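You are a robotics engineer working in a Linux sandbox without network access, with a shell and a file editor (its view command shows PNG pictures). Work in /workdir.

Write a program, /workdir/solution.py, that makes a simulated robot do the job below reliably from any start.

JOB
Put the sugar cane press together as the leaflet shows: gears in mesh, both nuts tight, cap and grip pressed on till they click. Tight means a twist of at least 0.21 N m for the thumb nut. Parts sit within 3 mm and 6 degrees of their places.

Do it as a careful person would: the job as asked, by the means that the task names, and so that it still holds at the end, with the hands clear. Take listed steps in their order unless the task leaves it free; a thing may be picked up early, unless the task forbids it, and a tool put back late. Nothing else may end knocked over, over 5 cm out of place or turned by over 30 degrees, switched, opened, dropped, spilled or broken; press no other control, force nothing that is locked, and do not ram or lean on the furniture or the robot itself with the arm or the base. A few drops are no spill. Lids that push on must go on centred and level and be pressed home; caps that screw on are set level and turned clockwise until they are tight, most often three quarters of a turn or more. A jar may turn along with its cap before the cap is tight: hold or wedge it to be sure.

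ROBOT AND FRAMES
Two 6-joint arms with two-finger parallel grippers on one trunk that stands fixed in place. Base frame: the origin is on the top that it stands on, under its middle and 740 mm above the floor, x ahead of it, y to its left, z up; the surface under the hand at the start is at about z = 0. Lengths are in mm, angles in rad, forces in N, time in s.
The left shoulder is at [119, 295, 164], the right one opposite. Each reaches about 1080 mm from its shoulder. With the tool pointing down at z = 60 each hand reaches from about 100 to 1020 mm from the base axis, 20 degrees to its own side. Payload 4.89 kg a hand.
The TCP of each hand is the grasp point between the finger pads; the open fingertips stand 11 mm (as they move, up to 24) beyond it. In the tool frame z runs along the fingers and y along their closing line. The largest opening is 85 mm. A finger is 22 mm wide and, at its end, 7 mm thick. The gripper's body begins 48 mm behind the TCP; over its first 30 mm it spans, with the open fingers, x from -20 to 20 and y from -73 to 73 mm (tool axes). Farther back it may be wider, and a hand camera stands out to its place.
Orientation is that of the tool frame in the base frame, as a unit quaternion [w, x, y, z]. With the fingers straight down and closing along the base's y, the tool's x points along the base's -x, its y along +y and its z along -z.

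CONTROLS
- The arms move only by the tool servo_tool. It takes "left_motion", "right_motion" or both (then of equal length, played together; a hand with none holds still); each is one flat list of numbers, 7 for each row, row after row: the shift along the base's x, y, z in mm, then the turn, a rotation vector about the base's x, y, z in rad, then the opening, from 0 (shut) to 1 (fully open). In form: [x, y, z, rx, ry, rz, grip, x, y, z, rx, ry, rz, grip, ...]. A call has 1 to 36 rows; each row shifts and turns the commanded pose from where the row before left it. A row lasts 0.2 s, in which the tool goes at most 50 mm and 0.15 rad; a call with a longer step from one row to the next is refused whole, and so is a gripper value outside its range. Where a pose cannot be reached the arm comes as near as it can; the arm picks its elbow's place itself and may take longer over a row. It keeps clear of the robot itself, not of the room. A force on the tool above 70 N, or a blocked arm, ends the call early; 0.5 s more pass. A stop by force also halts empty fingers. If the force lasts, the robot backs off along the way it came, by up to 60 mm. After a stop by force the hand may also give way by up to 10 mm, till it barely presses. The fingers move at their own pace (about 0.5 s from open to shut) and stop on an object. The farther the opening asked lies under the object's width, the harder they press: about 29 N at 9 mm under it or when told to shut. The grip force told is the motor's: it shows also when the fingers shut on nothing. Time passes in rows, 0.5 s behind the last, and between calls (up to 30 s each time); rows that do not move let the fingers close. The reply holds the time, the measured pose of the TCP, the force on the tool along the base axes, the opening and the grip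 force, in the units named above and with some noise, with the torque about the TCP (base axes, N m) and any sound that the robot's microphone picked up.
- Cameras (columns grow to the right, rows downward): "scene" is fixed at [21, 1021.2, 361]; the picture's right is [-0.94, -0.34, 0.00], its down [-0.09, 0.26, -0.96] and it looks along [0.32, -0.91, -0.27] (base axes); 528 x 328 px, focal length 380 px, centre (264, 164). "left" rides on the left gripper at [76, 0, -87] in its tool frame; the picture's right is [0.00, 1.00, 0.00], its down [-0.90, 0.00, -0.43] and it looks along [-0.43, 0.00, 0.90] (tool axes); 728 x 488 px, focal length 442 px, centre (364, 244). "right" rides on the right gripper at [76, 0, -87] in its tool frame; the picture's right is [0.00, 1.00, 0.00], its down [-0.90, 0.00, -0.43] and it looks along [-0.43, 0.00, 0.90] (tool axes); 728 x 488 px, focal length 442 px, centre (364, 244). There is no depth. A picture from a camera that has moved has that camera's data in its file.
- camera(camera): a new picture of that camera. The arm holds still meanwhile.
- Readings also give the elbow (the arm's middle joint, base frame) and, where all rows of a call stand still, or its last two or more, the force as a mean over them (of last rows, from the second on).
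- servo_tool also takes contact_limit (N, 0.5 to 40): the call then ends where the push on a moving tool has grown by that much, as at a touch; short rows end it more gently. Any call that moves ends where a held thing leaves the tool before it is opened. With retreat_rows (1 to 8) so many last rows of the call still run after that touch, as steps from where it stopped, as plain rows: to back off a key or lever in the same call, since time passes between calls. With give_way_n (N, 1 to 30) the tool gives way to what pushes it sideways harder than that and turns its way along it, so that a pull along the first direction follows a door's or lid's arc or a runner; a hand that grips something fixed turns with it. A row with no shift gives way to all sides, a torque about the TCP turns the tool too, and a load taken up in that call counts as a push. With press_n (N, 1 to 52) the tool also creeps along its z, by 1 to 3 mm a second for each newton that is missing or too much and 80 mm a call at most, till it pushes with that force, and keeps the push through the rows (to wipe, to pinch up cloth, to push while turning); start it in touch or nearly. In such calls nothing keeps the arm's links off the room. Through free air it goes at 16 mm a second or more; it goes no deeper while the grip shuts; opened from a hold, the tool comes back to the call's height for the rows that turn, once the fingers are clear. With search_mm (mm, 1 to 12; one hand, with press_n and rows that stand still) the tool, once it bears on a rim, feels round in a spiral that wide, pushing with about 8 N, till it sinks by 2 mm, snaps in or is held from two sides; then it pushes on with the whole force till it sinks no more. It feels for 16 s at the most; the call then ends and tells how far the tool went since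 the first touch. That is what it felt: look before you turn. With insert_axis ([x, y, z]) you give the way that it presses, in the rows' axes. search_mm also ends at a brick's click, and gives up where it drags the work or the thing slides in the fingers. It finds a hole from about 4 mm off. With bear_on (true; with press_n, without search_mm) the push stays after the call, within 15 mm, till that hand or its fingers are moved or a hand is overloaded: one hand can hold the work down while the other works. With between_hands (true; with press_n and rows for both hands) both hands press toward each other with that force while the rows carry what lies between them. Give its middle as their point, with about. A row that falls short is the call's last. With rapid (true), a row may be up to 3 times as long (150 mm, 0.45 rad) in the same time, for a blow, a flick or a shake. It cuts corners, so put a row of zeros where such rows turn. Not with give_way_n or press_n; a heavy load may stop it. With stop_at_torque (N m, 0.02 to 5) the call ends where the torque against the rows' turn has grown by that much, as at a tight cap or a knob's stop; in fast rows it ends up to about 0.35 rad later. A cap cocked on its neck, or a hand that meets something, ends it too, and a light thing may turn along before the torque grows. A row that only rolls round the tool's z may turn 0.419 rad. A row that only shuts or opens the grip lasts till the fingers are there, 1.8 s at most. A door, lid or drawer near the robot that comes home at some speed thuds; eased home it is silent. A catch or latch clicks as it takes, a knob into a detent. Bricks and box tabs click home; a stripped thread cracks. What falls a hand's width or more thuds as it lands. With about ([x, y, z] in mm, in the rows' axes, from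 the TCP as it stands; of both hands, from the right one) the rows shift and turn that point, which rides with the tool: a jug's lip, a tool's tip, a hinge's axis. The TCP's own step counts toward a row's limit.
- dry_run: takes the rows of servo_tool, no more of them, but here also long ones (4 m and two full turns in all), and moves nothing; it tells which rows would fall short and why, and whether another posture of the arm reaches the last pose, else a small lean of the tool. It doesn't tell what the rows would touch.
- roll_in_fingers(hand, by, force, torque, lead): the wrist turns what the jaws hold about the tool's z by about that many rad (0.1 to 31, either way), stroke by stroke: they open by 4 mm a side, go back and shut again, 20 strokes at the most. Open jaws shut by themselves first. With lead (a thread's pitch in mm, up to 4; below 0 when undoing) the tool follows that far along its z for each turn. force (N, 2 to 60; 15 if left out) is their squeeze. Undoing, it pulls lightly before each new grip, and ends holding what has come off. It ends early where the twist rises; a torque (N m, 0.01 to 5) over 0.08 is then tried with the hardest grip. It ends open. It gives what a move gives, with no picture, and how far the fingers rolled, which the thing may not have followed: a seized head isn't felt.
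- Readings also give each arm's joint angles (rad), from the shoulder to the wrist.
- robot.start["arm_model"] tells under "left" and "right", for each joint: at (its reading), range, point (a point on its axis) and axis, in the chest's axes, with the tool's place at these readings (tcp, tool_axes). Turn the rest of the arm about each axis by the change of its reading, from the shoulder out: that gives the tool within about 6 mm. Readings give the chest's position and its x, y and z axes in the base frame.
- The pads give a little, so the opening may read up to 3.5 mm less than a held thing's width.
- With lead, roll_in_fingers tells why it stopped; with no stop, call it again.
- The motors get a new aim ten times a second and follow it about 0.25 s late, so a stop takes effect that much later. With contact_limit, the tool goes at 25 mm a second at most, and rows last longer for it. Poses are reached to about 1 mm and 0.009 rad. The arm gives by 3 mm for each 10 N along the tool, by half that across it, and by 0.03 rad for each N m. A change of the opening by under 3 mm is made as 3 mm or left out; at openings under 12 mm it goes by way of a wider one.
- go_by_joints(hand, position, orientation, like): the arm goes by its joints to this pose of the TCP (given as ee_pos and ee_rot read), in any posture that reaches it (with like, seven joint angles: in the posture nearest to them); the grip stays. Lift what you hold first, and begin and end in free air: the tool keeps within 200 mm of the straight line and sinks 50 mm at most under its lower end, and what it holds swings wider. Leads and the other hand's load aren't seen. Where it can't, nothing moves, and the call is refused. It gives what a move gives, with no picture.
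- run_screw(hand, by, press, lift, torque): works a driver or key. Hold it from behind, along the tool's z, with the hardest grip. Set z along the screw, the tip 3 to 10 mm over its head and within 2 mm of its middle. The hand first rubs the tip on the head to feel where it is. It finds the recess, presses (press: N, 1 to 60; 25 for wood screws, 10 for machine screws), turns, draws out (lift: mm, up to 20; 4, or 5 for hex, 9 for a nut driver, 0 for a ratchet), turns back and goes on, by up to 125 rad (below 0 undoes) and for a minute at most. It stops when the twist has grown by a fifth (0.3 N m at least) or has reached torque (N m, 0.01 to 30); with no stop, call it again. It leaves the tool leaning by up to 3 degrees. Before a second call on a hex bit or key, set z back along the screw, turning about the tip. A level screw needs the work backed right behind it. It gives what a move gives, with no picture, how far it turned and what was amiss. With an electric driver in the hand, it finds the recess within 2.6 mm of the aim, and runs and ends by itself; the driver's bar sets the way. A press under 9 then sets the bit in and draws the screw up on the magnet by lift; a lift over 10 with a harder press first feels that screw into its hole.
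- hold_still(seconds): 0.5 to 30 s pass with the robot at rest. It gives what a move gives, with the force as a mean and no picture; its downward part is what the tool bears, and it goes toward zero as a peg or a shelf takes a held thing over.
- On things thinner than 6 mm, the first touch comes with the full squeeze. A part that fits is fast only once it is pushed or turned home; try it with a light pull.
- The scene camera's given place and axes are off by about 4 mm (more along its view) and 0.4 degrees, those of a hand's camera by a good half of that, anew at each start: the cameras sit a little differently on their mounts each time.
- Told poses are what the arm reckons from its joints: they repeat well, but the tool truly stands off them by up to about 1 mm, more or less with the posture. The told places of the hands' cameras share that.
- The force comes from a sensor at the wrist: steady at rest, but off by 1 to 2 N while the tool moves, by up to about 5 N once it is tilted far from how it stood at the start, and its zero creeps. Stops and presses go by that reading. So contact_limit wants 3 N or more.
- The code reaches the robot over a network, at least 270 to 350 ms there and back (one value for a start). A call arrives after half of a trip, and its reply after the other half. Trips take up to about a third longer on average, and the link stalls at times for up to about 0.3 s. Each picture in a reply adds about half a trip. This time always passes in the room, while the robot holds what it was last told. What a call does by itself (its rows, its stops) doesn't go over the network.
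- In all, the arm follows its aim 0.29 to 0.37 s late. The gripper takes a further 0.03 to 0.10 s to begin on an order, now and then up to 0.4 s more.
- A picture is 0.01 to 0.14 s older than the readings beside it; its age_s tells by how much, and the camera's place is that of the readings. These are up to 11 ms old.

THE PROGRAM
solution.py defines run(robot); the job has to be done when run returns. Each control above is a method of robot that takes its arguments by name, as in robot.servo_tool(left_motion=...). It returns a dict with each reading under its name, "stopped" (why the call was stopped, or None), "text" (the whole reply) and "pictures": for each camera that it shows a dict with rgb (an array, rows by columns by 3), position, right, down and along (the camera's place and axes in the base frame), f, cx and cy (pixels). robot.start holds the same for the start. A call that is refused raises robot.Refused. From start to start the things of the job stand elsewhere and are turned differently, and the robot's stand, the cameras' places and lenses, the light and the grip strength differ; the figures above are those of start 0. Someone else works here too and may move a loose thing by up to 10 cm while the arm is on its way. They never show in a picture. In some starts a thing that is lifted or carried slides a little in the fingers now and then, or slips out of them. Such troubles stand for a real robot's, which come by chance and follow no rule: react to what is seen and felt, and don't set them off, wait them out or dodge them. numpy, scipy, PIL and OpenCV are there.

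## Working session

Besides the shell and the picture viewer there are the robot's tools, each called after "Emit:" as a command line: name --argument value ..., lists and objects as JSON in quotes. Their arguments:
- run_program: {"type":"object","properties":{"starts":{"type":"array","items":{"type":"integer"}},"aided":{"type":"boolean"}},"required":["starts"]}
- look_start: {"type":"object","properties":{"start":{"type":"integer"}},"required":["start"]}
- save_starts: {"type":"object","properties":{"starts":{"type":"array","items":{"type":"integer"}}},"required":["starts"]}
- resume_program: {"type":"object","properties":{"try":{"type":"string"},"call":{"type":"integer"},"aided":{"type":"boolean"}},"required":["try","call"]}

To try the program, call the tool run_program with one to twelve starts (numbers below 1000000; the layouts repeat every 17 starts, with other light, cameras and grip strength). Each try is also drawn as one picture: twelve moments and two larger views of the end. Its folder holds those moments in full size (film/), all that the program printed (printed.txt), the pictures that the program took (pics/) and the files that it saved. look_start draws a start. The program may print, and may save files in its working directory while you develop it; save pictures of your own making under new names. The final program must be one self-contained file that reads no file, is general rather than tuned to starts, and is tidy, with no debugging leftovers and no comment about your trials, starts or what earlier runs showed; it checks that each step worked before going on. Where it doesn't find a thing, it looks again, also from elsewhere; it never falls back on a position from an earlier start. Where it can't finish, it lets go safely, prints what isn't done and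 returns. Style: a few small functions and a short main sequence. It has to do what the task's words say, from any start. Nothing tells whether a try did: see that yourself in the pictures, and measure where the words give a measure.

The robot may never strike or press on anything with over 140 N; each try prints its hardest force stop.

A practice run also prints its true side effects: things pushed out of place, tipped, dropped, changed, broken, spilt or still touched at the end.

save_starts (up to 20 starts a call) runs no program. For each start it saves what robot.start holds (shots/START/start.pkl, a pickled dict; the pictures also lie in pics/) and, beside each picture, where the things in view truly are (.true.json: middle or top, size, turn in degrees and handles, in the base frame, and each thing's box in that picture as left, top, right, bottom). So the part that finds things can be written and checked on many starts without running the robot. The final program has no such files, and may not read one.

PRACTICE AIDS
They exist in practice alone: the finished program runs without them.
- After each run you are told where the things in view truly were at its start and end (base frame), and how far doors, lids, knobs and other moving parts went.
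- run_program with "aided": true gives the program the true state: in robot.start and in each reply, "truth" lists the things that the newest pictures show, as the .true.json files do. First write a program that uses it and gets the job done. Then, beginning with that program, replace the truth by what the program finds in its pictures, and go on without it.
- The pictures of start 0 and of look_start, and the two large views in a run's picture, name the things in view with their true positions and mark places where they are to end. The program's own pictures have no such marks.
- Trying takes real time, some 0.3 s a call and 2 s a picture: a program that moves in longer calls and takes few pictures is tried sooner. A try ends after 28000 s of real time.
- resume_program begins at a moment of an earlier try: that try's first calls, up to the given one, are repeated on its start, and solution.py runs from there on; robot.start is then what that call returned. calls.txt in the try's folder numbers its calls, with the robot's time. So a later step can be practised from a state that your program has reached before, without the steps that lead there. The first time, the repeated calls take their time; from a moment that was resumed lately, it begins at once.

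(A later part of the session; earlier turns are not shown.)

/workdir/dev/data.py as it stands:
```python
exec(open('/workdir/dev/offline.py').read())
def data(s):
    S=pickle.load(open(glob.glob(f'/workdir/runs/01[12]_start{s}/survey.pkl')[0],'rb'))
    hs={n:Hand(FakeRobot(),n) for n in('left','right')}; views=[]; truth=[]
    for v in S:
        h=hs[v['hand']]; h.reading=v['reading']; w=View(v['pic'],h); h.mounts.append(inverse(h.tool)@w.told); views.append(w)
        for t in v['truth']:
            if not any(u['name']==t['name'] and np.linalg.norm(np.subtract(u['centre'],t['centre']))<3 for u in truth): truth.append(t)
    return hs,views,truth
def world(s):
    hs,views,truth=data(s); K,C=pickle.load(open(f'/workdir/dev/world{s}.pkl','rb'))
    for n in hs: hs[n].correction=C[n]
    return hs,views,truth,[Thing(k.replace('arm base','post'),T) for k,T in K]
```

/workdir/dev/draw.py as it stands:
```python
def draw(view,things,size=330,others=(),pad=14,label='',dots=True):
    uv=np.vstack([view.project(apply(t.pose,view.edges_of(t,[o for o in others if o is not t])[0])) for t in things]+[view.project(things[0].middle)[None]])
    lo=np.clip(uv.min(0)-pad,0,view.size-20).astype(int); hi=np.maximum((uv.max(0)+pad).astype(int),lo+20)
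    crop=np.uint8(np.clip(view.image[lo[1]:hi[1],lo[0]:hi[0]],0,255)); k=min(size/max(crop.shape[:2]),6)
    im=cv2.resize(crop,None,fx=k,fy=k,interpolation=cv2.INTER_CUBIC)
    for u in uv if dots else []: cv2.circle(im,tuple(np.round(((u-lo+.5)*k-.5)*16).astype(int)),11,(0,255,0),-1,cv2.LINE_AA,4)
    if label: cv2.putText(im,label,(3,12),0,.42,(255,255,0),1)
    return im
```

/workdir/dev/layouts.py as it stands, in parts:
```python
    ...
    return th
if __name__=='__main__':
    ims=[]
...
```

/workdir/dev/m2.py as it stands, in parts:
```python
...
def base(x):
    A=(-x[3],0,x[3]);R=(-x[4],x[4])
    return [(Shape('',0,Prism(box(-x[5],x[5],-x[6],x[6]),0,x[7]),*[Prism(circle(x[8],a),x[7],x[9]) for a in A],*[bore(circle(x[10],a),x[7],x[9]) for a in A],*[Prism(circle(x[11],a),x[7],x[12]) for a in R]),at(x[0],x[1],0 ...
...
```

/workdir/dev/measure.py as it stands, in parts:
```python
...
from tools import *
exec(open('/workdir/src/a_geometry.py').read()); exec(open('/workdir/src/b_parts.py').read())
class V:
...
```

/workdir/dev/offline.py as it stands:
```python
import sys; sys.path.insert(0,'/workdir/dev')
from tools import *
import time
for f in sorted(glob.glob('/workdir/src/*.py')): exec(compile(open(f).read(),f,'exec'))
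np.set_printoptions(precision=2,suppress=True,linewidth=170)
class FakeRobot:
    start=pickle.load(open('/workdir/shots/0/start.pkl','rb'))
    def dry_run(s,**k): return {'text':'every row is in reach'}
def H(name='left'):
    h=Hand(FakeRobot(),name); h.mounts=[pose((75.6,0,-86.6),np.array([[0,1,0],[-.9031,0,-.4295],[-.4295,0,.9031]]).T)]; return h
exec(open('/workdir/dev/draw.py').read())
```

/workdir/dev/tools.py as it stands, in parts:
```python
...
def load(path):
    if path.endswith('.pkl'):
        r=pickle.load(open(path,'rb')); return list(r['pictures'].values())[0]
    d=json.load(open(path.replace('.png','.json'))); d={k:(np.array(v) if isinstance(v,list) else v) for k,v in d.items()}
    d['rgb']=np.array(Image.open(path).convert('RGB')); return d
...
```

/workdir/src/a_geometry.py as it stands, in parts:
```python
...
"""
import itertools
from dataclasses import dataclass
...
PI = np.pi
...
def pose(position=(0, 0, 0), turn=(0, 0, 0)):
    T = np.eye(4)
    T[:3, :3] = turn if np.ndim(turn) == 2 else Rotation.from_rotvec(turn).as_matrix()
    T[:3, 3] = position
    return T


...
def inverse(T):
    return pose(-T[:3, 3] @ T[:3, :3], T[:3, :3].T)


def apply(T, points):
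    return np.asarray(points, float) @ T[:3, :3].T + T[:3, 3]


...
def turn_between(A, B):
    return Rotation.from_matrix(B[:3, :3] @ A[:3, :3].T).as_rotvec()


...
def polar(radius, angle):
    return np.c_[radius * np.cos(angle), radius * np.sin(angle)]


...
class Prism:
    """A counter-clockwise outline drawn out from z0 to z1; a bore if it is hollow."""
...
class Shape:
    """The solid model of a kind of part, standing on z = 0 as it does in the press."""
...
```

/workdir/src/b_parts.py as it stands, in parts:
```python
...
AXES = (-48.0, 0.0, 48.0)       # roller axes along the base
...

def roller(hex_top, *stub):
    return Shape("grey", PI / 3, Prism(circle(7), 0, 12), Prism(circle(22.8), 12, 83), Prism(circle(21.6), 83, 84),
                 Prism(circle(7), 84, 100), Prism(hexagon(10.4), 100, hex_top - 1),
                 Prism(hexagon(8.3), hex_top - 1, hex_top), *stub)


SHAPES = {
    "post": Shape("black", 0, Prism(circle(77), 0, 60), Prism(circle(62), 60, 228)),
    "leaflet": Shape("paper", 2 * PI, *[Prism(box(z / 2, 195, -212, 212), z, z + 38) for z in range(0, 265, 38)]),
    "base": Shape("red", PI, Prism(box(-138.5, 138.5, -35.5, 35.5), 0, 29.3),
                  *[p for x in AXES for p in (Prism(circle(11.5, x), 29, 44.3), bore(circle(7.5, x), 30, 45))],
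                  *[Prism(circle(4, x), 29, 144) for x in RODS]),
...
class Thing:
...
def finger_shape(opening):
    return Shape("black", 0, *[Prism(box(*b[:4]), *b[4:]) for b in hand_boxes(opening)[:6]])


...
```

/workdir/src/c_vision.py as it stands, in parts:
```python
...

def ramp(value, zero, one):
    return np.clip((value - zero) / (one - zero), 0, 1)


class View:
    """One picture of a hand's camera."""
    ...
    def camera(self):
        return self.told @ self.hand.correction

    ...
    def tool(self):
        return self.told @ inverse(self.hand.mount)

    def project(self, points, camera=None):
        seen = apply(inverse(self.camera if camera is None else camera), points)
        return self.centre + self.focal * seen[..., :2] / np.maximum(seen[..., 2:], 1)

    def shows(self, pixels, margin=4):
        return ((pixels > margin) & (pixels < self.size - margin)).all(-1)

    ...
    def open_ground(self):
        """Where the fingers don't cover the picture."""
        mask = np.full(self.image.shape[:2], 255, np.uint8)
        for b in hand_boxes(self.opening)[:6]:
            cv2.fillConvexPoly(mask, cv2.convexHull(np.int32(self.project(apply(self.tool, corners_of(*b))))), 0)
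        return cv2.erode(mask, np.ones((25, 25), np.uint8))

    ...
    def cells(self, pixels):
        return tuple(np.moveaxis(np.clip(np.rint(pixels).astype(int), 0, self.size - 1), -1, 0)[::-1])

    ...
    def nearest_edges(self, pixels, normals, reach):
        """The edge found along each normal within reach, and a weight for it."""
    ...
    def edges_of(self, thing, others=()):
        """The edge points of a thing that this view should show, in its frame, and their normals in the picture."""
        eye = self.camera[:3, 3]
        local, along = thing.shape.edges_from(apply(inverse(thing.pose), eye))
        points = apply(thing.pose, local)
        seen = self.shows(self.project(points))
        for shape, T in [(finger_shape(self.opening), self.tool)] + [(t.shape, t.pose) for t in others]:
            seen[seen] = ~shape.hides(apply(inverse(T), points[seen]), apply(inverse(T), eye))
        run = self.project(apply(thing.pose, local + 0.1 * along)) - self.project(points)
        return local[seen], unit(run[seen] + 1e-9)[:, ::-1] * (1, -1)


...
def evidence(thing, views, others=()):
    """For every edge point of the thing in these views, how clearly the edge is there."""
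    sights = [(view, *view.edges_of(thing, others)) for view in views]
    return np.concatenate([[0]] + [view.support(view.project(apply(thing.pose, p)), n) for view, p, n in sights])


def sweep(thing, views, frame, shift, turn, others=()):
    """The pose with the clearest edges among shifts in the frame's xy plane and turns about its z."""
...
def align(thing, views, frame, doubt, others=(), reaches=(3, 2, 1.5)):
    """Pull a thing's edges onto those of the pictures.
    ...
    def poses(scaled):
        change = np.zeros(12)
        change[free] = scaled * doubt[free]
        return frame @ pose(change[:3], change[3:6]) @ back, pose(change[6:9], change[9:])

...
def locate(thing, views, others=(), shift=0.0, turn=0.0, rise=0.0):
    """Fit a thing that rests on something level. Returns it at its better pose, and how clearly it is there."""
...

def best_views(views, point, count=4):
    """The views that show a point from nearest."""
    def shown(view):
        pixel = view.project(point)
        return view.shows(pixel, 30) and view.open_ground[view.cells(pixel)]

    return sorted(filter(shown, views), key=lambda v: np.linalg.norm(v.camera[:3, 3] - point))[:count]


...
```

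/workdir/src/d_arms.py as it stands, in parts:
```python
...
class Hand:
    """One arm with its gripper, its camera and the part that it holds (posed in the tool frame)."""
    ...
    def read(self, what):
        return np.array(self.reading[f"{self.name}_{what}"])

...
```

View /workdir/pics/m.png

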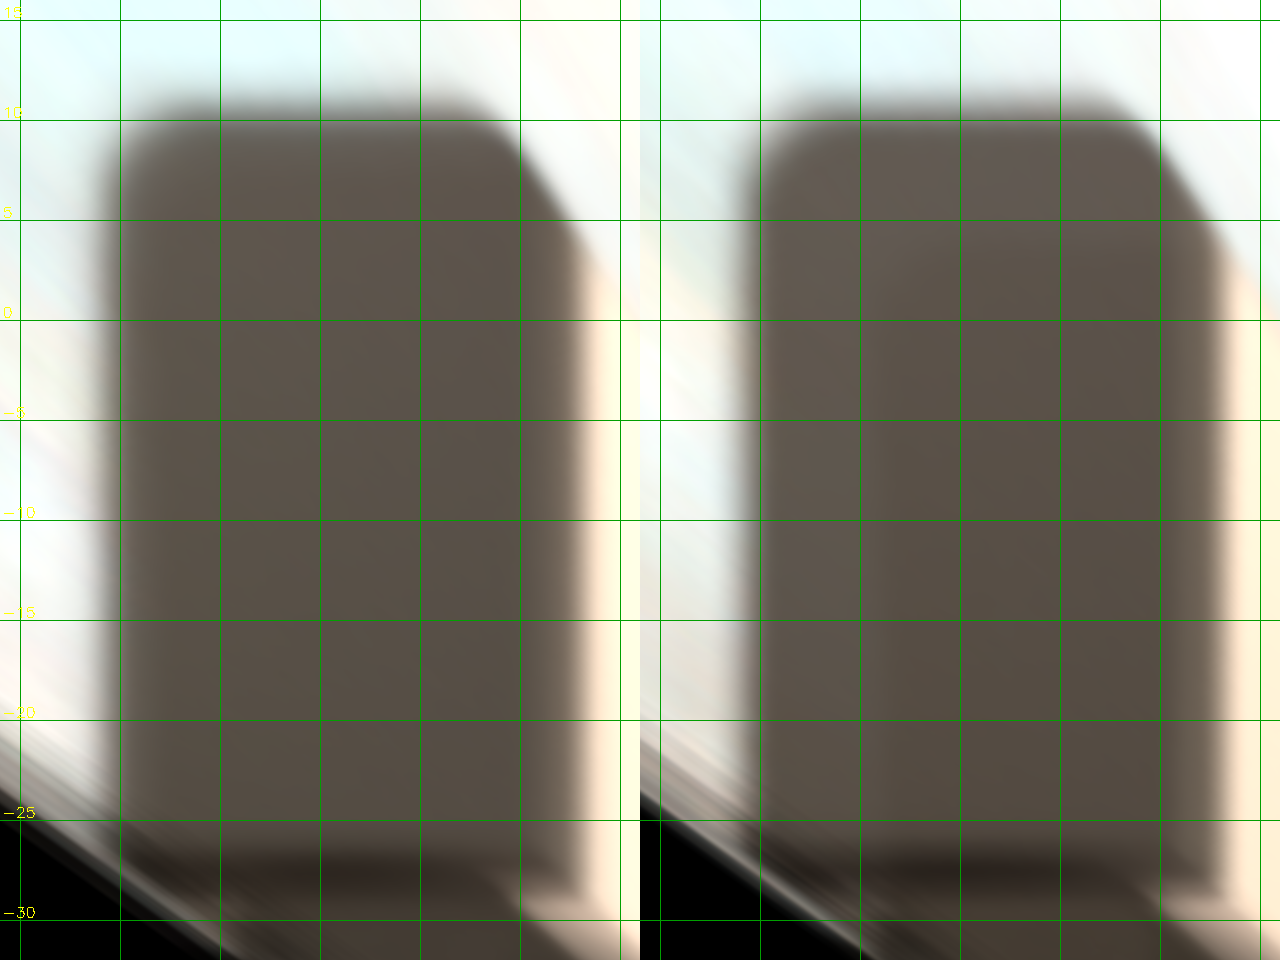

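```bash
cd /workdir && python3 - <<'E'
p='/workdir/src/b_parts.py'; s=open(p).read()
s=s.replace('''def roller(hex_top, *stub):''','''def pad_outline(half):
    """A finger's pad, along the tool's z and x, with the fingers wide open."""
    corners = [polar(half - 7, np.linspace(start, start + PI / 2, 5)) + (-0.4, 0) + (7, y) for start, y in ((-PI / 2, -7), (0, 7))]
    return np.vstack([(-27, -half), *corners, (-27, half)])


def roller(hex_top, *stub):''')
s=s.replace('''    "post": Shape(''','''    "pads": Shape("black", 0, *[Prism(pad_outline(half), *sorted(side * np.array(span)))
                                for half, span in ((10.7, (42.5, 43.8)), (11.2, (43.8, 50))) for side in (-1, 1)]),
    "post": Shape(''')
open(p,'w').write(s)
p='/workdir/src/c_vision.py'; s=open(p).read()
s=s.replace('''        for shape, T in [(finger_shape(self.opening), self.tool)] + [(t.shape, t.pose) for t in others]:''','''        fingers = [] if thing.kind == "pads" else [(finger_shape(self.opening), self.tool)]
        for shape, T in fingers + [(t.shape, t.pose) for t in others]:''')
s=s.replace('''        return frame @ pose(change[:3], change[3:6]) @ back, pose(change[6:9], change[9:])''','''        return frame @ pose(change[:3], change[3:6]) @ back, pose(FINGERTIPS + change[6:9], change[9:]) @ pose(-FINGERTIPS)''')
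s=s.replace('''def ramp(''','''FINGERTIPS = np.array([0.0, 33.0, 112.0])       # as a hand's camera sees them


def ramp(''',1)
open(p,'w').write(s)
E
cat > dev/f3.py <<'E'
exec(open('/workdir/dev/data.py').read())
PADS=pose(turn=np.array([Z,X,Y]).T)
rows=[];ims=[]
for s in [0,1,2,3,4,5,6,7,8,9,10,11,13,14,15]:
    hs,views,truth,things=world(s); base=[t for t in things if t.kind=='base'][0]
    for h in hs.values():
        vs=[v for v in views if v.hand is h]; close=vs[-4:]; far=best_views(vs[:-4],base.middle,2)
        h.correction=np.eye(4)
        B0,C0=align(base,close+far,base.pose,(3,3,0,0,0,.02,3,3,3,.01,.01,.01),reaches=(8,6,4,3,2,1.5))
        v=vs[-1]; keep=v.image; v.image=np.median([w.image for w in vs],axis=0).astype(np.float32)
        pads=Thing('pads',v.tool@PADS)
        C1=align(pads,[v],pads.pose,(0,0,0,0,0,0,3,3,3,0,0,.01),reaches=(14,10,7,5,3,2,1.5))[1]
        h.correction=C1; ev=evidence(pads,[v]).mean()
        if s<6: ims.append(draw(v,[pads],900,pad=10)[:, :])
        v.image=keep
        B1,C2=align(base,close+far,base.pose,(3,3,1,0,0,.02,.1,.1,.1,.01,.01,.002),reaches=(8,6,4,3,2,1.5)); h.correction=C1@C2
        f=lambda C: apply(C,FINGERTIPS)-FINGERTIPS
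        rows.append(np.r_[f(C1),f(C0)-f(C1),f(C2),B1[2,3]])
        print(s,h.name[0],'pads',f(C1),'base-pads',f(C0)-f(C1),'2nd',f(C2),'base',B1[:3,3],B0[:2,3],round(ev,2),round(evidence(Thing('base',B1),close).mean(),2))
rows=np.array(rows); print(rows.mean(0),rows.std(0),sep='\n')
H_=min(i.shape[0] for i in ims); ims=[i[:H_,:890] for i in ims]
Image.fromarray(np.vstack([np.hstack(ims[i:i+2]) for i in (0,2,4)])).save('/workdir/pics/m.png')
E
python3 dev/f3.py
```

```text
0 l pads [ 0.92 -0.21 -1.5 ] base-pads [-0.17 -0.8   0.02] 2nd [-0.15  0.52 -1.99] base [379.76  49.69   2.46] [379.67  49.66] 0.56 0.55
0 r pads [ 0.52  2.1  -3.63] base-pads [ 0.3  -0.44  0.35] 2nd [ 0.04  1.11 -1.88] base [380.69  50.04   2.75] [380.34  50.28] 0.53 0.51
1 l pads [ 0.4   0.22 -1.24] base-pads [ 0.05 -0.76  0.77] 2nd [ 0.05  0.36 -1.13] base [380.25 -50.51   2.27] [380.21 -50.55] 0.55 0.52
1 r pads [-2.13  2.04  2.65] base-pads [-0.06 -3.33 -4.34] 2nd [ 0.87  0.74 -5.78] base [379.65 -51.19   5.59] [379.75 -48.5 ] 0.24 0.46
2 l pads [-0.08  1.6  -1.71] base-pads [ 0.46 -0.81 -0.05] 2nd [ 0.47 -0.35 -0.67] base [379.72   0.67   0.78] [379.66   0.64] 0.53 0.52
2 r pads [ 0.16  0.38 -5.23] base-pads [ 0.02 -0.15  0.38] 2nd [ 0.   -0.01  0.16] base [379.86  -0.46   0.25] [379.85  -0.45] 0.55 0.55
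3 l pads [ 2.69 -1.98 -0.6 ] base-pads [-1.53  2.78 -1.15] 2nd [1.16 0.06 5.09] base [ 379.98 -147.98   -4.38] [ 379.86 -148.28] 0.32 0.41
3 r pads [-1.55  1.59  0.74] base-pads [-1.86 -1.12 -5.34] 2nd [-2.12 -0.73 -6.01] base [ 380.42 -149.61    0.86] [ 380.39 -149.34] 0.31 0.54
4 l pads [-0.64  0.35 -4.99] base-pads [ 0.08 -0.22  0.31] 2nd [ 0.01  0.29 -0.53] base [380.38  -0.25   1.  ] [380.34  -0.2 ] 0.54 0.56
4 r pads [ 1.44 -0.48 -1.46] base-pads [-0.12 -0.53  0.41] 2nd [-0.08  0.21 -0.49] base [380.41  -0.43   1.19] [380.22  -0.45] 0.55 0.52
5 l pads [ 0.22  1.94 -1.78] base-pads [ 0.54 -0.31  0.13] 2nd [ 0.52 -0.17 -0.03] base [379.77 -99.38   0.21] [379.74 -99.36] 0.55 0.55
5 r pads [ 1.67  0.35 -3.71] base-pads [-0.46 -0.05  0.2 ] 2nd [-0.51  0.46 -0.58] base [ 380.11 -100.52    0.95] [ 380.05 -100.51] 0.54 0.52
6 l pads [-1.12  1.01  0.  ] base-pads [-0.68 -0.01  1.  ] 2nd [-0.47  0.31  0.04] base [381.34 -50.83   1.05] [381.53 -51.07] 0.55 0.53
6 r pads [-1.82  2.15  2.82] base-pads [ 0.87 -1.29 -1.63] 2nd [-0.15  0.7  -0.72] base [379.94 -50.39   1.45] [379.67 -51.74] 0.55 0.55
7 l pads [ 0.9   0.27 -0.44] base-pads [ 0.04 -1.14  0.56] 2nd [ 0.03  0.48 -2.28] base [380.48 -49.65   3.43] [380.46 -49.72] 0.56 0.54
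7 r pads [-0.25  2.51  5.84] base-pads [ 0.1  -0.36  0.98] 2nd [-0.06  0.5  -0.57] base [380.92 -49.92   1.88] [380.96 -49.78] 0.54 0.55
8 l pads [ 0.85  1.22 -1.62] base-pads [ 0.04  0.23 -0.16] 2nd [-0.07  0.56 -0.62] base [380.43  50.14   0.58] [380.39  50.23] 0.55 0.55
8 r pads [-1.14  3.24 -0.49] base-pads [-0.46 -0.01  1.02] 2nd [-0.17  0.37  0.01] base [380.15  49.96   1.11] [380.33  49.68] 0.55 0.55
9 l pads [ 0.83 -2.1  -3.71] base-pads [ 0.3   0.98 -1.5 ] 2nd [ 0.19  1.77 -2.86] base [281.21   0.35   1.64] [281.14   0.42] 0.51 0.55
9 r pads [0.97 2.2  1.13] base-pads [ 0.27 -0.06 -0.06] 2nd [-0.08  1.46 -1.69] base [279.74  -0.59   2.21] [279.32  -0.14] 0.55 0.55
10 l pads [0.37 2.08 1.22] base-pads [-0.06 -0.65 -0.16] 2nd [-0.09  0.08 -1.47] base [379.77 150.18   1.52] [379.76 150.19] 0.54 0.55
10 r pads [ 0.75 -1.1  -0.27] base-pads [-0.58 -0.26  0.93] 2nd [-0.46  0.13  0.  ] base [380.16 149.26   1.  ] [380.19 149.17] 0.56 0.54
11 l pads [ 1.22  2.49 -2.04] base-pads [-0.39 -0.59  0.25] 2nd [-0.37 -0.35 -0.04] base [329.8  49.6   0.4] [329.76  49.61] 0.53 0.53
11 r pads [0.59 1.61 1.67] base-pads [ 0.34 -0.01  1.  ] 2nd [ 0.34  0.65 -0.12] base [330.17  50.67   1.36] [330.15  50.68] 0.55 0.54
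13 l pads [-0.97  2.   -1.94] base-pads [-0.07 -0.5   0.35] 2nd [-0.2   1.48 -3.44] base [379.51 -50.29   4.41] [379.53 -50.27] 0.55 0.56
13 r pads [-1.65  0.34 -4.18] base-pads [0.39 0.02 0.61] 2nd [ 0.32  0.98 -1.  ] base [380.7  -49.98   1.93] [380.62 -49.93] 0.53 0.54
14 l pads [ 0.12  0.49 -2.93] base-pads [-0.22 -0.05  0.25] 2nd [-0.22  0.16 -0.08] base [380.55 -50.48   0.39] [380.53 -50.49] 0.55 0.55
14 r pads [0.64 1.4  1.52] base-pads [ 0.4  -0.36  0.28] 2nd [ 0.5   0.33 -1.11] base [379.74 -49.54   1.65] [379.9  -49.72] 0.57 0.54
15 l pads [ 1.41  1.4  -1.46] base-pads [-0.33 -0.    0.25] 2nd [-0.27  0.52 -0.63] base [380.37 -50.53   1.07] [380.34 -50.62] 0.55 0.55
15 r pads [ 0.1   1.21 -4.27] base-pads [ 0.35 -0.21  0.35] 2nd [ 0.32 -0.18  0.24] base [379.72 -48.84   0.07] [379.73 -48.82] 0.54 0.53
[ 0.18  1.01 -1.05 -0.08 -0.33 -0.13 -0.02  0.41 -1.01  1.37]
[1.12 1.27 2.5  0.56 0.91 1.42 0.54 0.55 1.91 1.61]
```

View /workdir/pics/m.png

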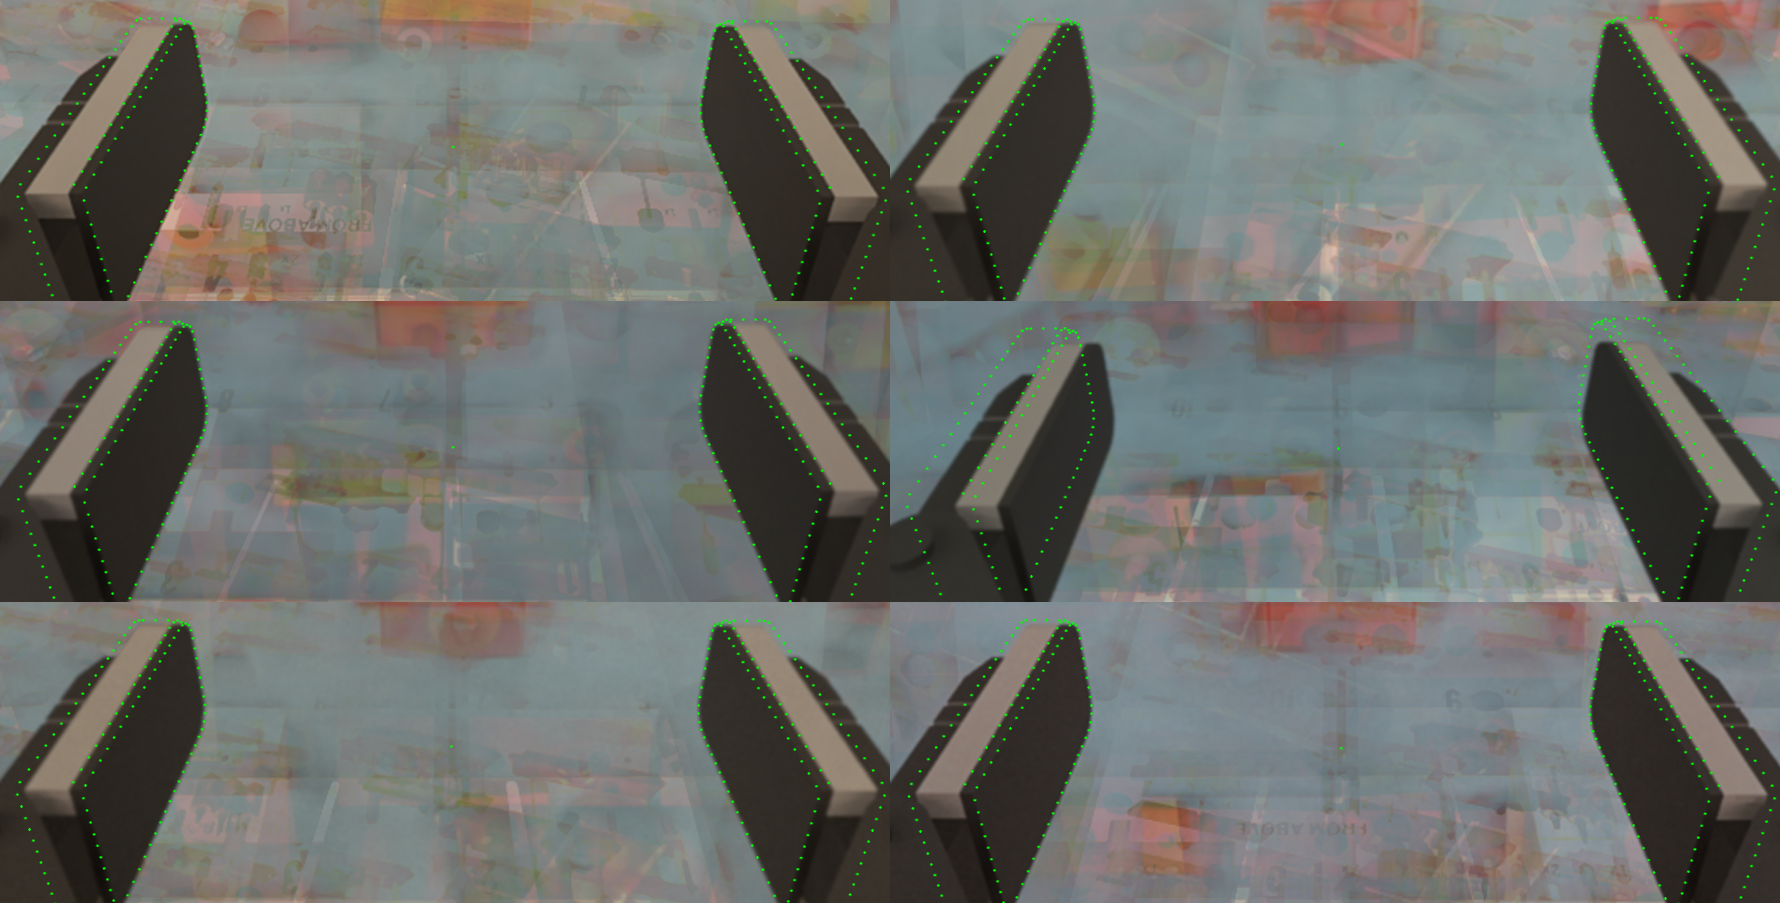

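```bash
cd /workdir && cat > dev/f4.py <<'E'
exec(open('/workdir/dev/data.py').read())
from scipy.optimize import minimize
PADS=pose(turn=np.array([Z,X,Y]).T)
def outline(half,tip,r,back):
    c=[polar(r,np.linspace(a,a+PI/2,5))+(tip-r,y) for a,y in ((-PI/2,r-half),(0,half-r))]
    return np.vstack([(back,-half),*c,(back,half)])
def model(p):
    h1,t1,r1,y1,h2,t2,r2,y2,b1,b2=p
    return Shape("black",0,*[Prism(outline(*o),*sorted(side*np.array(span))) for o,span in (((h1,t1,r1,b1),(42.5,y1)),((h2,t2,r2,b2),(y1,y2))) for side in(-1,1)])
p0=np.array([10.7,10.6,4,43.8,11.2,10.2,4.2,49.5,-26.5,-27.5]); SHAPES['pads']=model(p0)
V=[]
for s in [0,1,2,3,4,5,6,7,8,9,10,11,13,14,15]:
    hs,views,truth,things=world(s)
    for h in hs.values():
        vs=[v for v in views if v.hand is h]; h.correction=np.eye(4); v=vs[-1]; v.image=np.median([w.image for w in vs],axis=0).astype(np.float32)
        frame=v.camera@pose(FINGERTIPS); T0=v.tool@PADS
        c=[Thing('pads',sweep(Thing('pads',pose(d*frame[:3,2])@T0),[v],frame,7,0)) for d in range(-8,9,2)]
        t=max(c,key=lambda t:evidence(t,[v]).mean()); t.pose=align(t,[v],frame,(3,3,3,0,0,.01))[0]
        print(s,h.name,(inverse(frame)@t.pose@inverse(T0)@frame)[:3,3],round(evidence(t,[v]).mean(),2)); V.append((v,t,frame))
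v,t,frame=V[0]
# residual per edge point, averaged
def resid():
    R=[]
    for v,t,frame in V:
        t.pose=align(t,[v],frame,(3,3,3,0,0,.01),reaches=(2,1.5))[0]
        p,n=v.edges_of(t); uv=v.project(apply(t.pose,p)); f,w=v.nearest_edges(uv,n,2); R+= [(*q,*((a-b)),ww) for q,a,b,ww in zip(p,f,uv,w)]
    R=np.array(R); R=R[R[:,2]>0]; key=np.round(R[:,:3],1); U,inv=np.unique(key,axis=0,return_inverse=True)
    for k,u in enumerate(U):
        r=R[inv.ravel()==k]
        if len(r)>20 and k%3==0: print(u,r[:,3:5].mean(0),r[:,5].mean().round(2))
resid()
E
python3 dev/f4.py
```

```text
0 left [-0.91  0.39  1.17] 0.59
0 right [-0.54 -1.87  3.3 ] 0.58
1 left [-0.4   0.01  0.84] 0.62
1 right [4.32 1.34 1.69] 0.62
2 left [ 0.09 -1.38  1.33] 0.59
2 right [-0.13 -0.16  5.  ] 0.63
3 left [-3.61 -2.03 -1.96] 0.6
3 right [ 3.91 -0.03  4.99] 0.61
4 left [ 0.65 -0.14  4.61] 0.6
4 right [-1.43  0.71  1.08] 0.62
5 left [-0.22 -1.72  1.4 ] 0.59
5 right [-1.68 -0.12  3.37] 0.59
6 left [ 1.09 -0.81 -0.29] 0.61
6 right [ 1.81 -2.14 -2.67] 0.62
7 left [-0.89 -0.07  0.02] 0.6
7 right [ 0.26 -2.3  -6.23] 0.61
8 left [-0.87 -1.01  1.28] 0.62
8 right [ 1.13 -3.04  0.11] 0.59
9 left [-0.9   1.36  5.37] 0.62
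9 right [-0.96 -1.95 -1.53] 0.61
10 left [-0.36 -1.85 -1.61] 0.57
10 right [-0.75  1.34 -0.13] 0.62
11 left [-1.23 -2.28  1.64] 0.59
11 right [-0.59 -1.39 -2.07] 0.62
13 left [ 0.98 -1.83  1.59] 0.58
13 right [ 1.67 -0.09  3.88] 0.61
14 left [-0.11 -0.28  2.52] 0.58
14 right [-0.64 -1.17 -1.93] 0.61
15 left [-1.41 -1.21  1.12] 0.6
15 right [-0.11 -0.97  3.91] 0.6
[-27.5  -4.7  43.8] [-0.88 -0.27] 0.25
[-27.5  -2.8  49.5] [0.16 0.06] 0.01
[-27.5   0.9  43.8] [-0.6  -0.18] 0.32
[-27.5   2.8  49.5] [0.12 0.04] 0.01
[-27.5   6.5  43.8] [-0.9  -0.27] 0.22
[-27.5   8.4  49.5] [0.21 0.07] 0.01
[-26.5  -5.8  42.5] [0.21 0.06] 1.0
[-26.5   0.   42.5] [0.09 0.03] 1.0
[-26.5   5.8  42.5] [0.02 0.01] 1.0
[-26.5  11.2  43.8] [ 0.06 -0.04] 1.0
[-25.5  10.7  42.5] [ 0.43 -0.26] 0.81
[-23.6 -10.7  42.5] [-0.38  0.17] 1.0
[-22.6  11.2  49.5] [-0.6   0.41] 0.22
[-20.6  11.2  43.8] [ 0.11 -0.07] 1.0
[-19.7  10.7  42.5] [ 0.4  -0.24] 0.76
[-17.7 -10.7  42.5] [-0.4   0.18] 1.0
[-16.7  11.2  49.5] [-0.77  0.54] 0.42
[-14.7  11.2  43.8] [ 0.1  -0.06] 1.0
[-13.8  10.7  42.5] [ 0.53 -0.32] 0.72
[-11.9 -10.7  42.5] [-0.34  0.15] 1.0
[-10.8  11.2  49.5] [-0.99  0.68] 0.64
[-8.8 11.2 43.8] [ 0.07 -0.04] 1.0
[-8.  10.7 42.5] [ 0.46 -0.27] 0.64
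[ -6.1 -10.7  42.5] [-0.3   0.13] 1.0
[-4.8 11.2 49.5] [-1.28  0.9 ] 0.78
[-2.9 11.2 43.8] [ 0.07 -0.04] 1.0
[-2.2 10.7 42.5] [ 0.45 -0.27] 0.58
[ -0.2 -10.7  42.5] [-0.27  0.12] 1.0
[ 1.1 11.2 49.5] [-0.48  0.34] 0.28
[ 3.  11.2 43.8] [ 0.01 -0.01] 1.0
[ 3.7 10.7 42.5] [ 0.38 -0.23] 0.58
[  5.6 -10.7  42.5] [-0.25  0.11] 1.0
[  7.4 -10.5  42.5] [-0.08  0.03] 1.0
[  8.8 -10.   42.5] [ 0.08 -0.01] 1.0
[ 9.  10.  46.8] [-0.    0.52] 0.56
[ 9.9  8.9 42.5] [0.11 0.09] 1.0
[10.6 -5.7 42.5] [-0.18 -0.03] 1.0
[10.6  0.  42.5] [-0.19 -0.03] 1.0
[10.6  5.7 42.5] [-0.2  -0.04] 1.0
```

```bash
cd /workdir && python3 - <<'E'
p='/workdir/src/b_parts.py'; s=open(p).read()
a=s.index('def pad_outline'); b=s.index('def roller(')
s=s[:a]+'''def pad_outline(half, tip):
    """A finger's pad along the tool's z and x, with the fingers wide open."""
    quarter = polar(4, np.linspace(0, PI / 2, 5)) + (tip - 4, half - 4)
    return np.vstack([(-27, -half), quarter[::-1] * (1, -1), quarter, (-27, half)])


'''+s[b:]
s=s.replace('''    "pads": Shape("black", 0, *[Prism(pad_outline(half), *sorted(side * np.array(span)))
                                for half, span in ((10.7, (42.5, 43.8)), (11.2, (43.8, 50))) for side in (-1, 1)]),
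''','''    "pads": Shape("black", 0, Prism(pad_outline(11.2, 10.1), -48.9, -43.8), Prism(pad_outline(10.8, 10.6), -43.8, -42.5),
                  Prism(pad_outline(10.8, 10.6), 42.5, 43.8), Prism(pad_outline(11.2, 10.1), 43.8, 48.9)),
''')
open(p,'w').write(s)
p='/workdir/src/c_vision.py'; s=open(p).read()
s=s.replace('''def best_views(''','''def camera_offset(views):
    """How a camera sits off its told place, by where the open fingers are in its pictures."""
    view = copy.copy(views[0])
    view.image = np.median([v.image for v in views], axis=0)
    view.__dict__.pop("edge_maps", None)
    frame, pads = view.camera @ pose(FINGERTIPS), view.tool @ pose(turn=np.column_stack([Z, X, Y]))
    guesses = [Thing("pads", sweep(Thing("pads", pose(depth * frame[:3, 2]) @ pads), [view], frame, 8, 0))
               for depth in range(-10, 11, 2)]
    seen = align(max(guesses, key=lambda guess: evidence(guess, [view]).mean()), [view], frame, (3, 3, 3, 0, 0, 0.01))[0]
    return inverse(view.told) @ pads @ inverse(seen) @ view.camera


def best_views(''')
open(p,'w').write(s)
p='/workdir/src/a_geometry.py'; s=open(p).read()
s=s.replace("import itertools","import copy\nimport itertools")
open(p,'w').write(s)
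E
cat > dev/f3.py <<'E'
exec(open('/workdir/dev/data.py').read())
rows=[];ims=[]
for s in [0,1,2,3,4,5,6,7,8,9,10,11,13,14,15]:
    hs,views,truth,things=world(s); base=[t for t in things if t.kind=='base'][0]
    for h in hs.values():
        vs=[v for v in views if v.hand is h]; close=vs[-4:]; far=best_views(vs[:-4],base.middle,2)
        h.correction=np.eye(4); C1=h.correction=camera_offset(vs[:-4])
        B1,C2=align(base,close+far,base.pose,(3,3,1,0,0,.02,0,0,0,.01,.01,.002),reaches=(6,4,3,2,1.5)); h.correction=C1@C2
        B2,C3=align(base,close+far,B1,(3,3,0,0,0,.02,0,0,0,.01,.01,.002),reaches=(6,4,3,2,1.5))
        per=[locate(Thing('base',B1),[v],turn=0.001)[0].pose[:2,3]-B1[:2,3] for v in close]
        rows.append(np.r_[np.degrees(turn_between(np.eye(4),C2)),B1[2,3]])
        print(s,h.name[0],'turn',rows[-1][:3],'base',B1[:3,3],B2[:2,3],round(evidence(Thing('base',B1),close).mean(),2),np.round(per,1).tolist())
rows=np.array(rows); print(rows.mean(0),rows.std(0),sep='\n')
E
python3 dev/f3.py
```

```text
0 l turn [ 0.05 -0.07  0.04] base [379.94  49.8    0.64] [380.01  49.82] 0.69 [[0.3, -0.1], [0.1, -0.1], [0.2, 0.1], [0.1, 0.0]]
0 r turn [-0.09  0.24  0.09] base [380.58  50.07   0.52] [380.66  50.07] 0.66 [[0.3, 0.2], [-0.0, 0.3], [0.7, 0.1], [0.1, -0.0]]
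1 l turn [-0.08 -0.04  0.05] base [380.46 -50.79  -0.89] [380.24 -50.57] 0.67 [[0.6, 0.4], [0.0, -0.4], [-0.6, 0.1], [0.0, 0.0]]
1 r turn [ 0.18 -0.26  0.03] base [379.62 -49.47   0.4 ] [379.69 -49.47] 0.67 [[0.0, 1.1], [0.0, -0.0], [-0.5, 0.4], [0.1, -0.1]]
2 l turn [-0.2   0.09  0.24] base [380.14   0.51   0.67] [380.22   0.41] 0.66 [[-0.0, -0.0], [-0.0, -0.1], [0.5, 0.6], [0.1, -0.2]]
2 r turn [-0.19 -0.21  0.17] base [379.8   -0.45   0.25] [379.82  -0.46] 0.7 [[0.6, 0.3], [-0.1, 0.1], [0.5, 0.1], [0.0, -0.0]]
3 l turn [-0.22 -0.07  0.09] base [ 380.24 -150.14    0.36] [ 380.3  -150.15] 0.66 [[0.5, 0.0], [-0.1, 0.1], [0.9, 0.2], [0.0, -0.0]]
3 r turn [ 0.01 -0.4   0.22] base [ 379.91 -149.87    0.34] [ 379.98 -149.82] 0.68 [[0.5, 1.2], [-0.1, -0.2], [-0.3, 0.0], [0.0, 0.0]]
4 l turn [-0.1  -0.12  0.09] base [380.38  -0.29   0.33] [380.39  -0.29] 0.7 [[0.4, 0.1], [-0.0, 0.0], [0.4, -0.0], [0.0, 0.0]]
4 r turn [ 0.06 -0.1   0.08] base [380.5   -0.41   0.65] [380.56  -0.41] 0.65 [[0.7, -0.4], [-0.0, 0.2], [0.6, 0.0], [0.0, 0.1]]
5 l turn [ 0.18 -0.06 -0.1 ] base [379.82 -99.71   0.27] [379.84 -99.69] 0.69 [[0.3, 0.5], [-0.0, 0.0], [0.7, 0.1], [0.0, -0.1]]
5 r turn [-0.1  -0.16 -0.16] base [ 380.06 -100.13    0.26] [ 380.13 -100.16] 0.66 [[-0.9, -0.2], [0.1, -0.1], [0.6, -0.0], [-0.0, 0.1]]
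6 l turn [0.27 0.28 0.19] base [380.93 -50.38   1.11] [381.11 -50.41] 0.67 [[-0.2, 1.3], [-0.0, -0.4], [-0.4, -1.5], [0.1, 0.0]]
6 r turn [-0.1   0.03  0.  ] base [379.81 -50.34   0.16] [379.83 -50.34] 0.69 [[0.5, -0.0], [0.0, -0.0], [0.6, -0.1], [-0.0, 0.0]]
7 l turn [ 0.04  0.07 -0.19] base [380.85 -49.81   1.31] [380.91 -49.75] 0.68 [[0.2, -0.6], [0.1, 0.0], [0.1, -0.2], [0.1, 0.1]]
7 r turn [-0.14 -0.13 -0.1 ] base [380.83 -49.95   1.16] [380.93 -49.84] 0.68 [[0.6, 0.2], [-0.0, 0.1], [1.0, -0.0], [0.0, 0.0]]
8 l turn [ 0.03  0.18 -0.15] base [380.31  50.18  -0.33] [380.22  50.11] 0.7 [[0.3, 0.5], [0.1, 0.0], [0.6, -0.1], [-0.0, 0.0]]
8 r turn [ 0.15  0.12 -0.16] base [379.8   50.14   0.85] [379.94  50.03] 0.69 [[0.1, 0.3], [-0.1, 0.2], [0.7, -1.3], [0.1, 0.0]]
9 l turn [ 0.41  0.32 -0.19] base [280.92   0.37   0.18] [280.95   0.35] 0.69 [[-0.4, 0.1], [-0.0, 0.1], [0.6, -1.4], [0.0, -0.1]]
9 r turn [ 0.19  0.2  -0.17] base [279.53  -0.64  -0.32] [279.44  -0.55] 0.68 [[0.8, -0.1], [0.1, -0.1], [0.5, -0.5], [-0.0, 0.1]]
10 l turn [ 0.14  0.18 -0.05] base [380.08 150.24   0.38] [380.11 150.26] 0.69 [[0.3, -0.5], [-0.0, 0.0], [0.2, -0.1], [0.1, 0.1]]
10 r turn [-0.11  0.05 -0.12] base [379.95 149.66   0.98] [380.06 149.45] 0.68 [[-0.5, -0.0], [-0.0, 0.3], [0.4, -0.5], [0.1, 0.1]]
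11 l turn [ 0.08 -0.01 -0.07] base [330.03  49.84   0.7 ] [330.12  49.92] 0.67 [[0.5, -0.2], [0.0, -0.1], [0.1, -0.0], [0.0, 0.1]]
11 r turn [-0.08 -0.09  0.06] base [329.72  50.23   0.92] [329.92  50.47] 0.67 [[0.6, 1.0], [0.0, -0.0], [-0.6, 0.0], [0.0, 0.0]]
13 l turn [ 0.18 -0.24 -0.07] base [379.67 -50.25   0.67] [379.73 -50.25] 0.69 [[0.3, 0.3], [0.1, -0.0], [0.2, -0.4], [0.0, -0.0]]
13 r turn [-0.07 -0.19 -0.01] base [380.4  -50.31   0.46] [380.48 -50.26] 0.68 [[0.6, 0.3], [0.0, 0.0], [-0.9, 0.2], [-0.0, -0.0]]
14 l turn [ 0.05 -0.19  0.08] base [380.43 -50.27   0.11] [380.45 -50.3 ] 0.7 [[0.7, 0.3], [-0.1, 0.0], [0.4, -0.3], [0.1, -0.0]]
14 r turn [ 0.28  0.14 -0.05] base [380.05 -50.06   0.36] [380.11 -50.03] 0.7 [[0.4, 0.3], [-0.0, 0.1], [0.7, -0.3], [0.0, 0.0]]
15 l turn [ 0.13 -0.04 -0.07] base [380.22 -50.36   0.17] [380.25 -50.42] 0.69 [[0.6, 0.2], [-0.0, -0.1], [0.3, -0.8], [0.0, 0.0]]
15 r turn [-0.11  0.04 -0.13] base [379.62 -49.16   0.56] [379.78 -49.06] 0.68 [[0.2, 0.5], [-0.1, -0.2], [-0.6, 0.1], [0.1, -0.0]]
[ 0.03 -0.01 -0.01  0.44]
[0.16 0.17 0.12 0.45]
```

```bash
cd /workdir && cat > dev/h1.py <<'E'
exec(open('/workdir/dev/offline.py').read())
def views_of(run,state):
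    P=pickle.load(open(f'/workdir/runs/{run}/pics.pkl','rb')); st=pickle.load(open(f'/workdir/runs/{run}/{state}.pkl','rb'))
    hs={n:Hand(FakeRobot(),n) for n in('left','right')}
    for h,(c,m,b,g) in zip(hs.values(),st['hands']): h.correction,h.mounts,h.base=c,[m],b
    V=[]
    for p in P:
        h=hs[p['hand']]; h.reading=p['reading']; v=View(p['pic'],h); v.truth=p['truth']; V.append(v)
    return hs,V,st
if __name__=='__main__':
    hs,V,st=views_of('015_start1','state12'); ims=[]
    for i,v in enumerate(V):
        for x in AXES:
            top=apply(v.hand.base,(x,0,150 if x else 158)); d=np.linalg.norm(v.camera[:3,3]-top); uv=v.project(top)
            if d<175 and v.shows(uv,40) and v.open_ground[v.cells(uv)]:
                u=uv.astype(int); im=cv2.resize(np.uint8(v.image[u[1]-40:u[1]+40,u[0]-40:u[0]+40]),None,fx=3.75,fy=3.75,interpolation=cv2.INTER_CUBIC); cv2.putText(im,f'{i} {x} d{d:.0f}',(3,12),0,.45,(255,255,0)); ims.append(im)
    ims+= [ims[0]*0]*(-len(ims)%6)
    Image.fromarray(np.vstack([np.hstack(ims[i:i+6]) for i in range(0,len(ims),6)])).save('/workdir/pics/m.png')
E
python3 dev/h1.py
```

```text
(no output)
```

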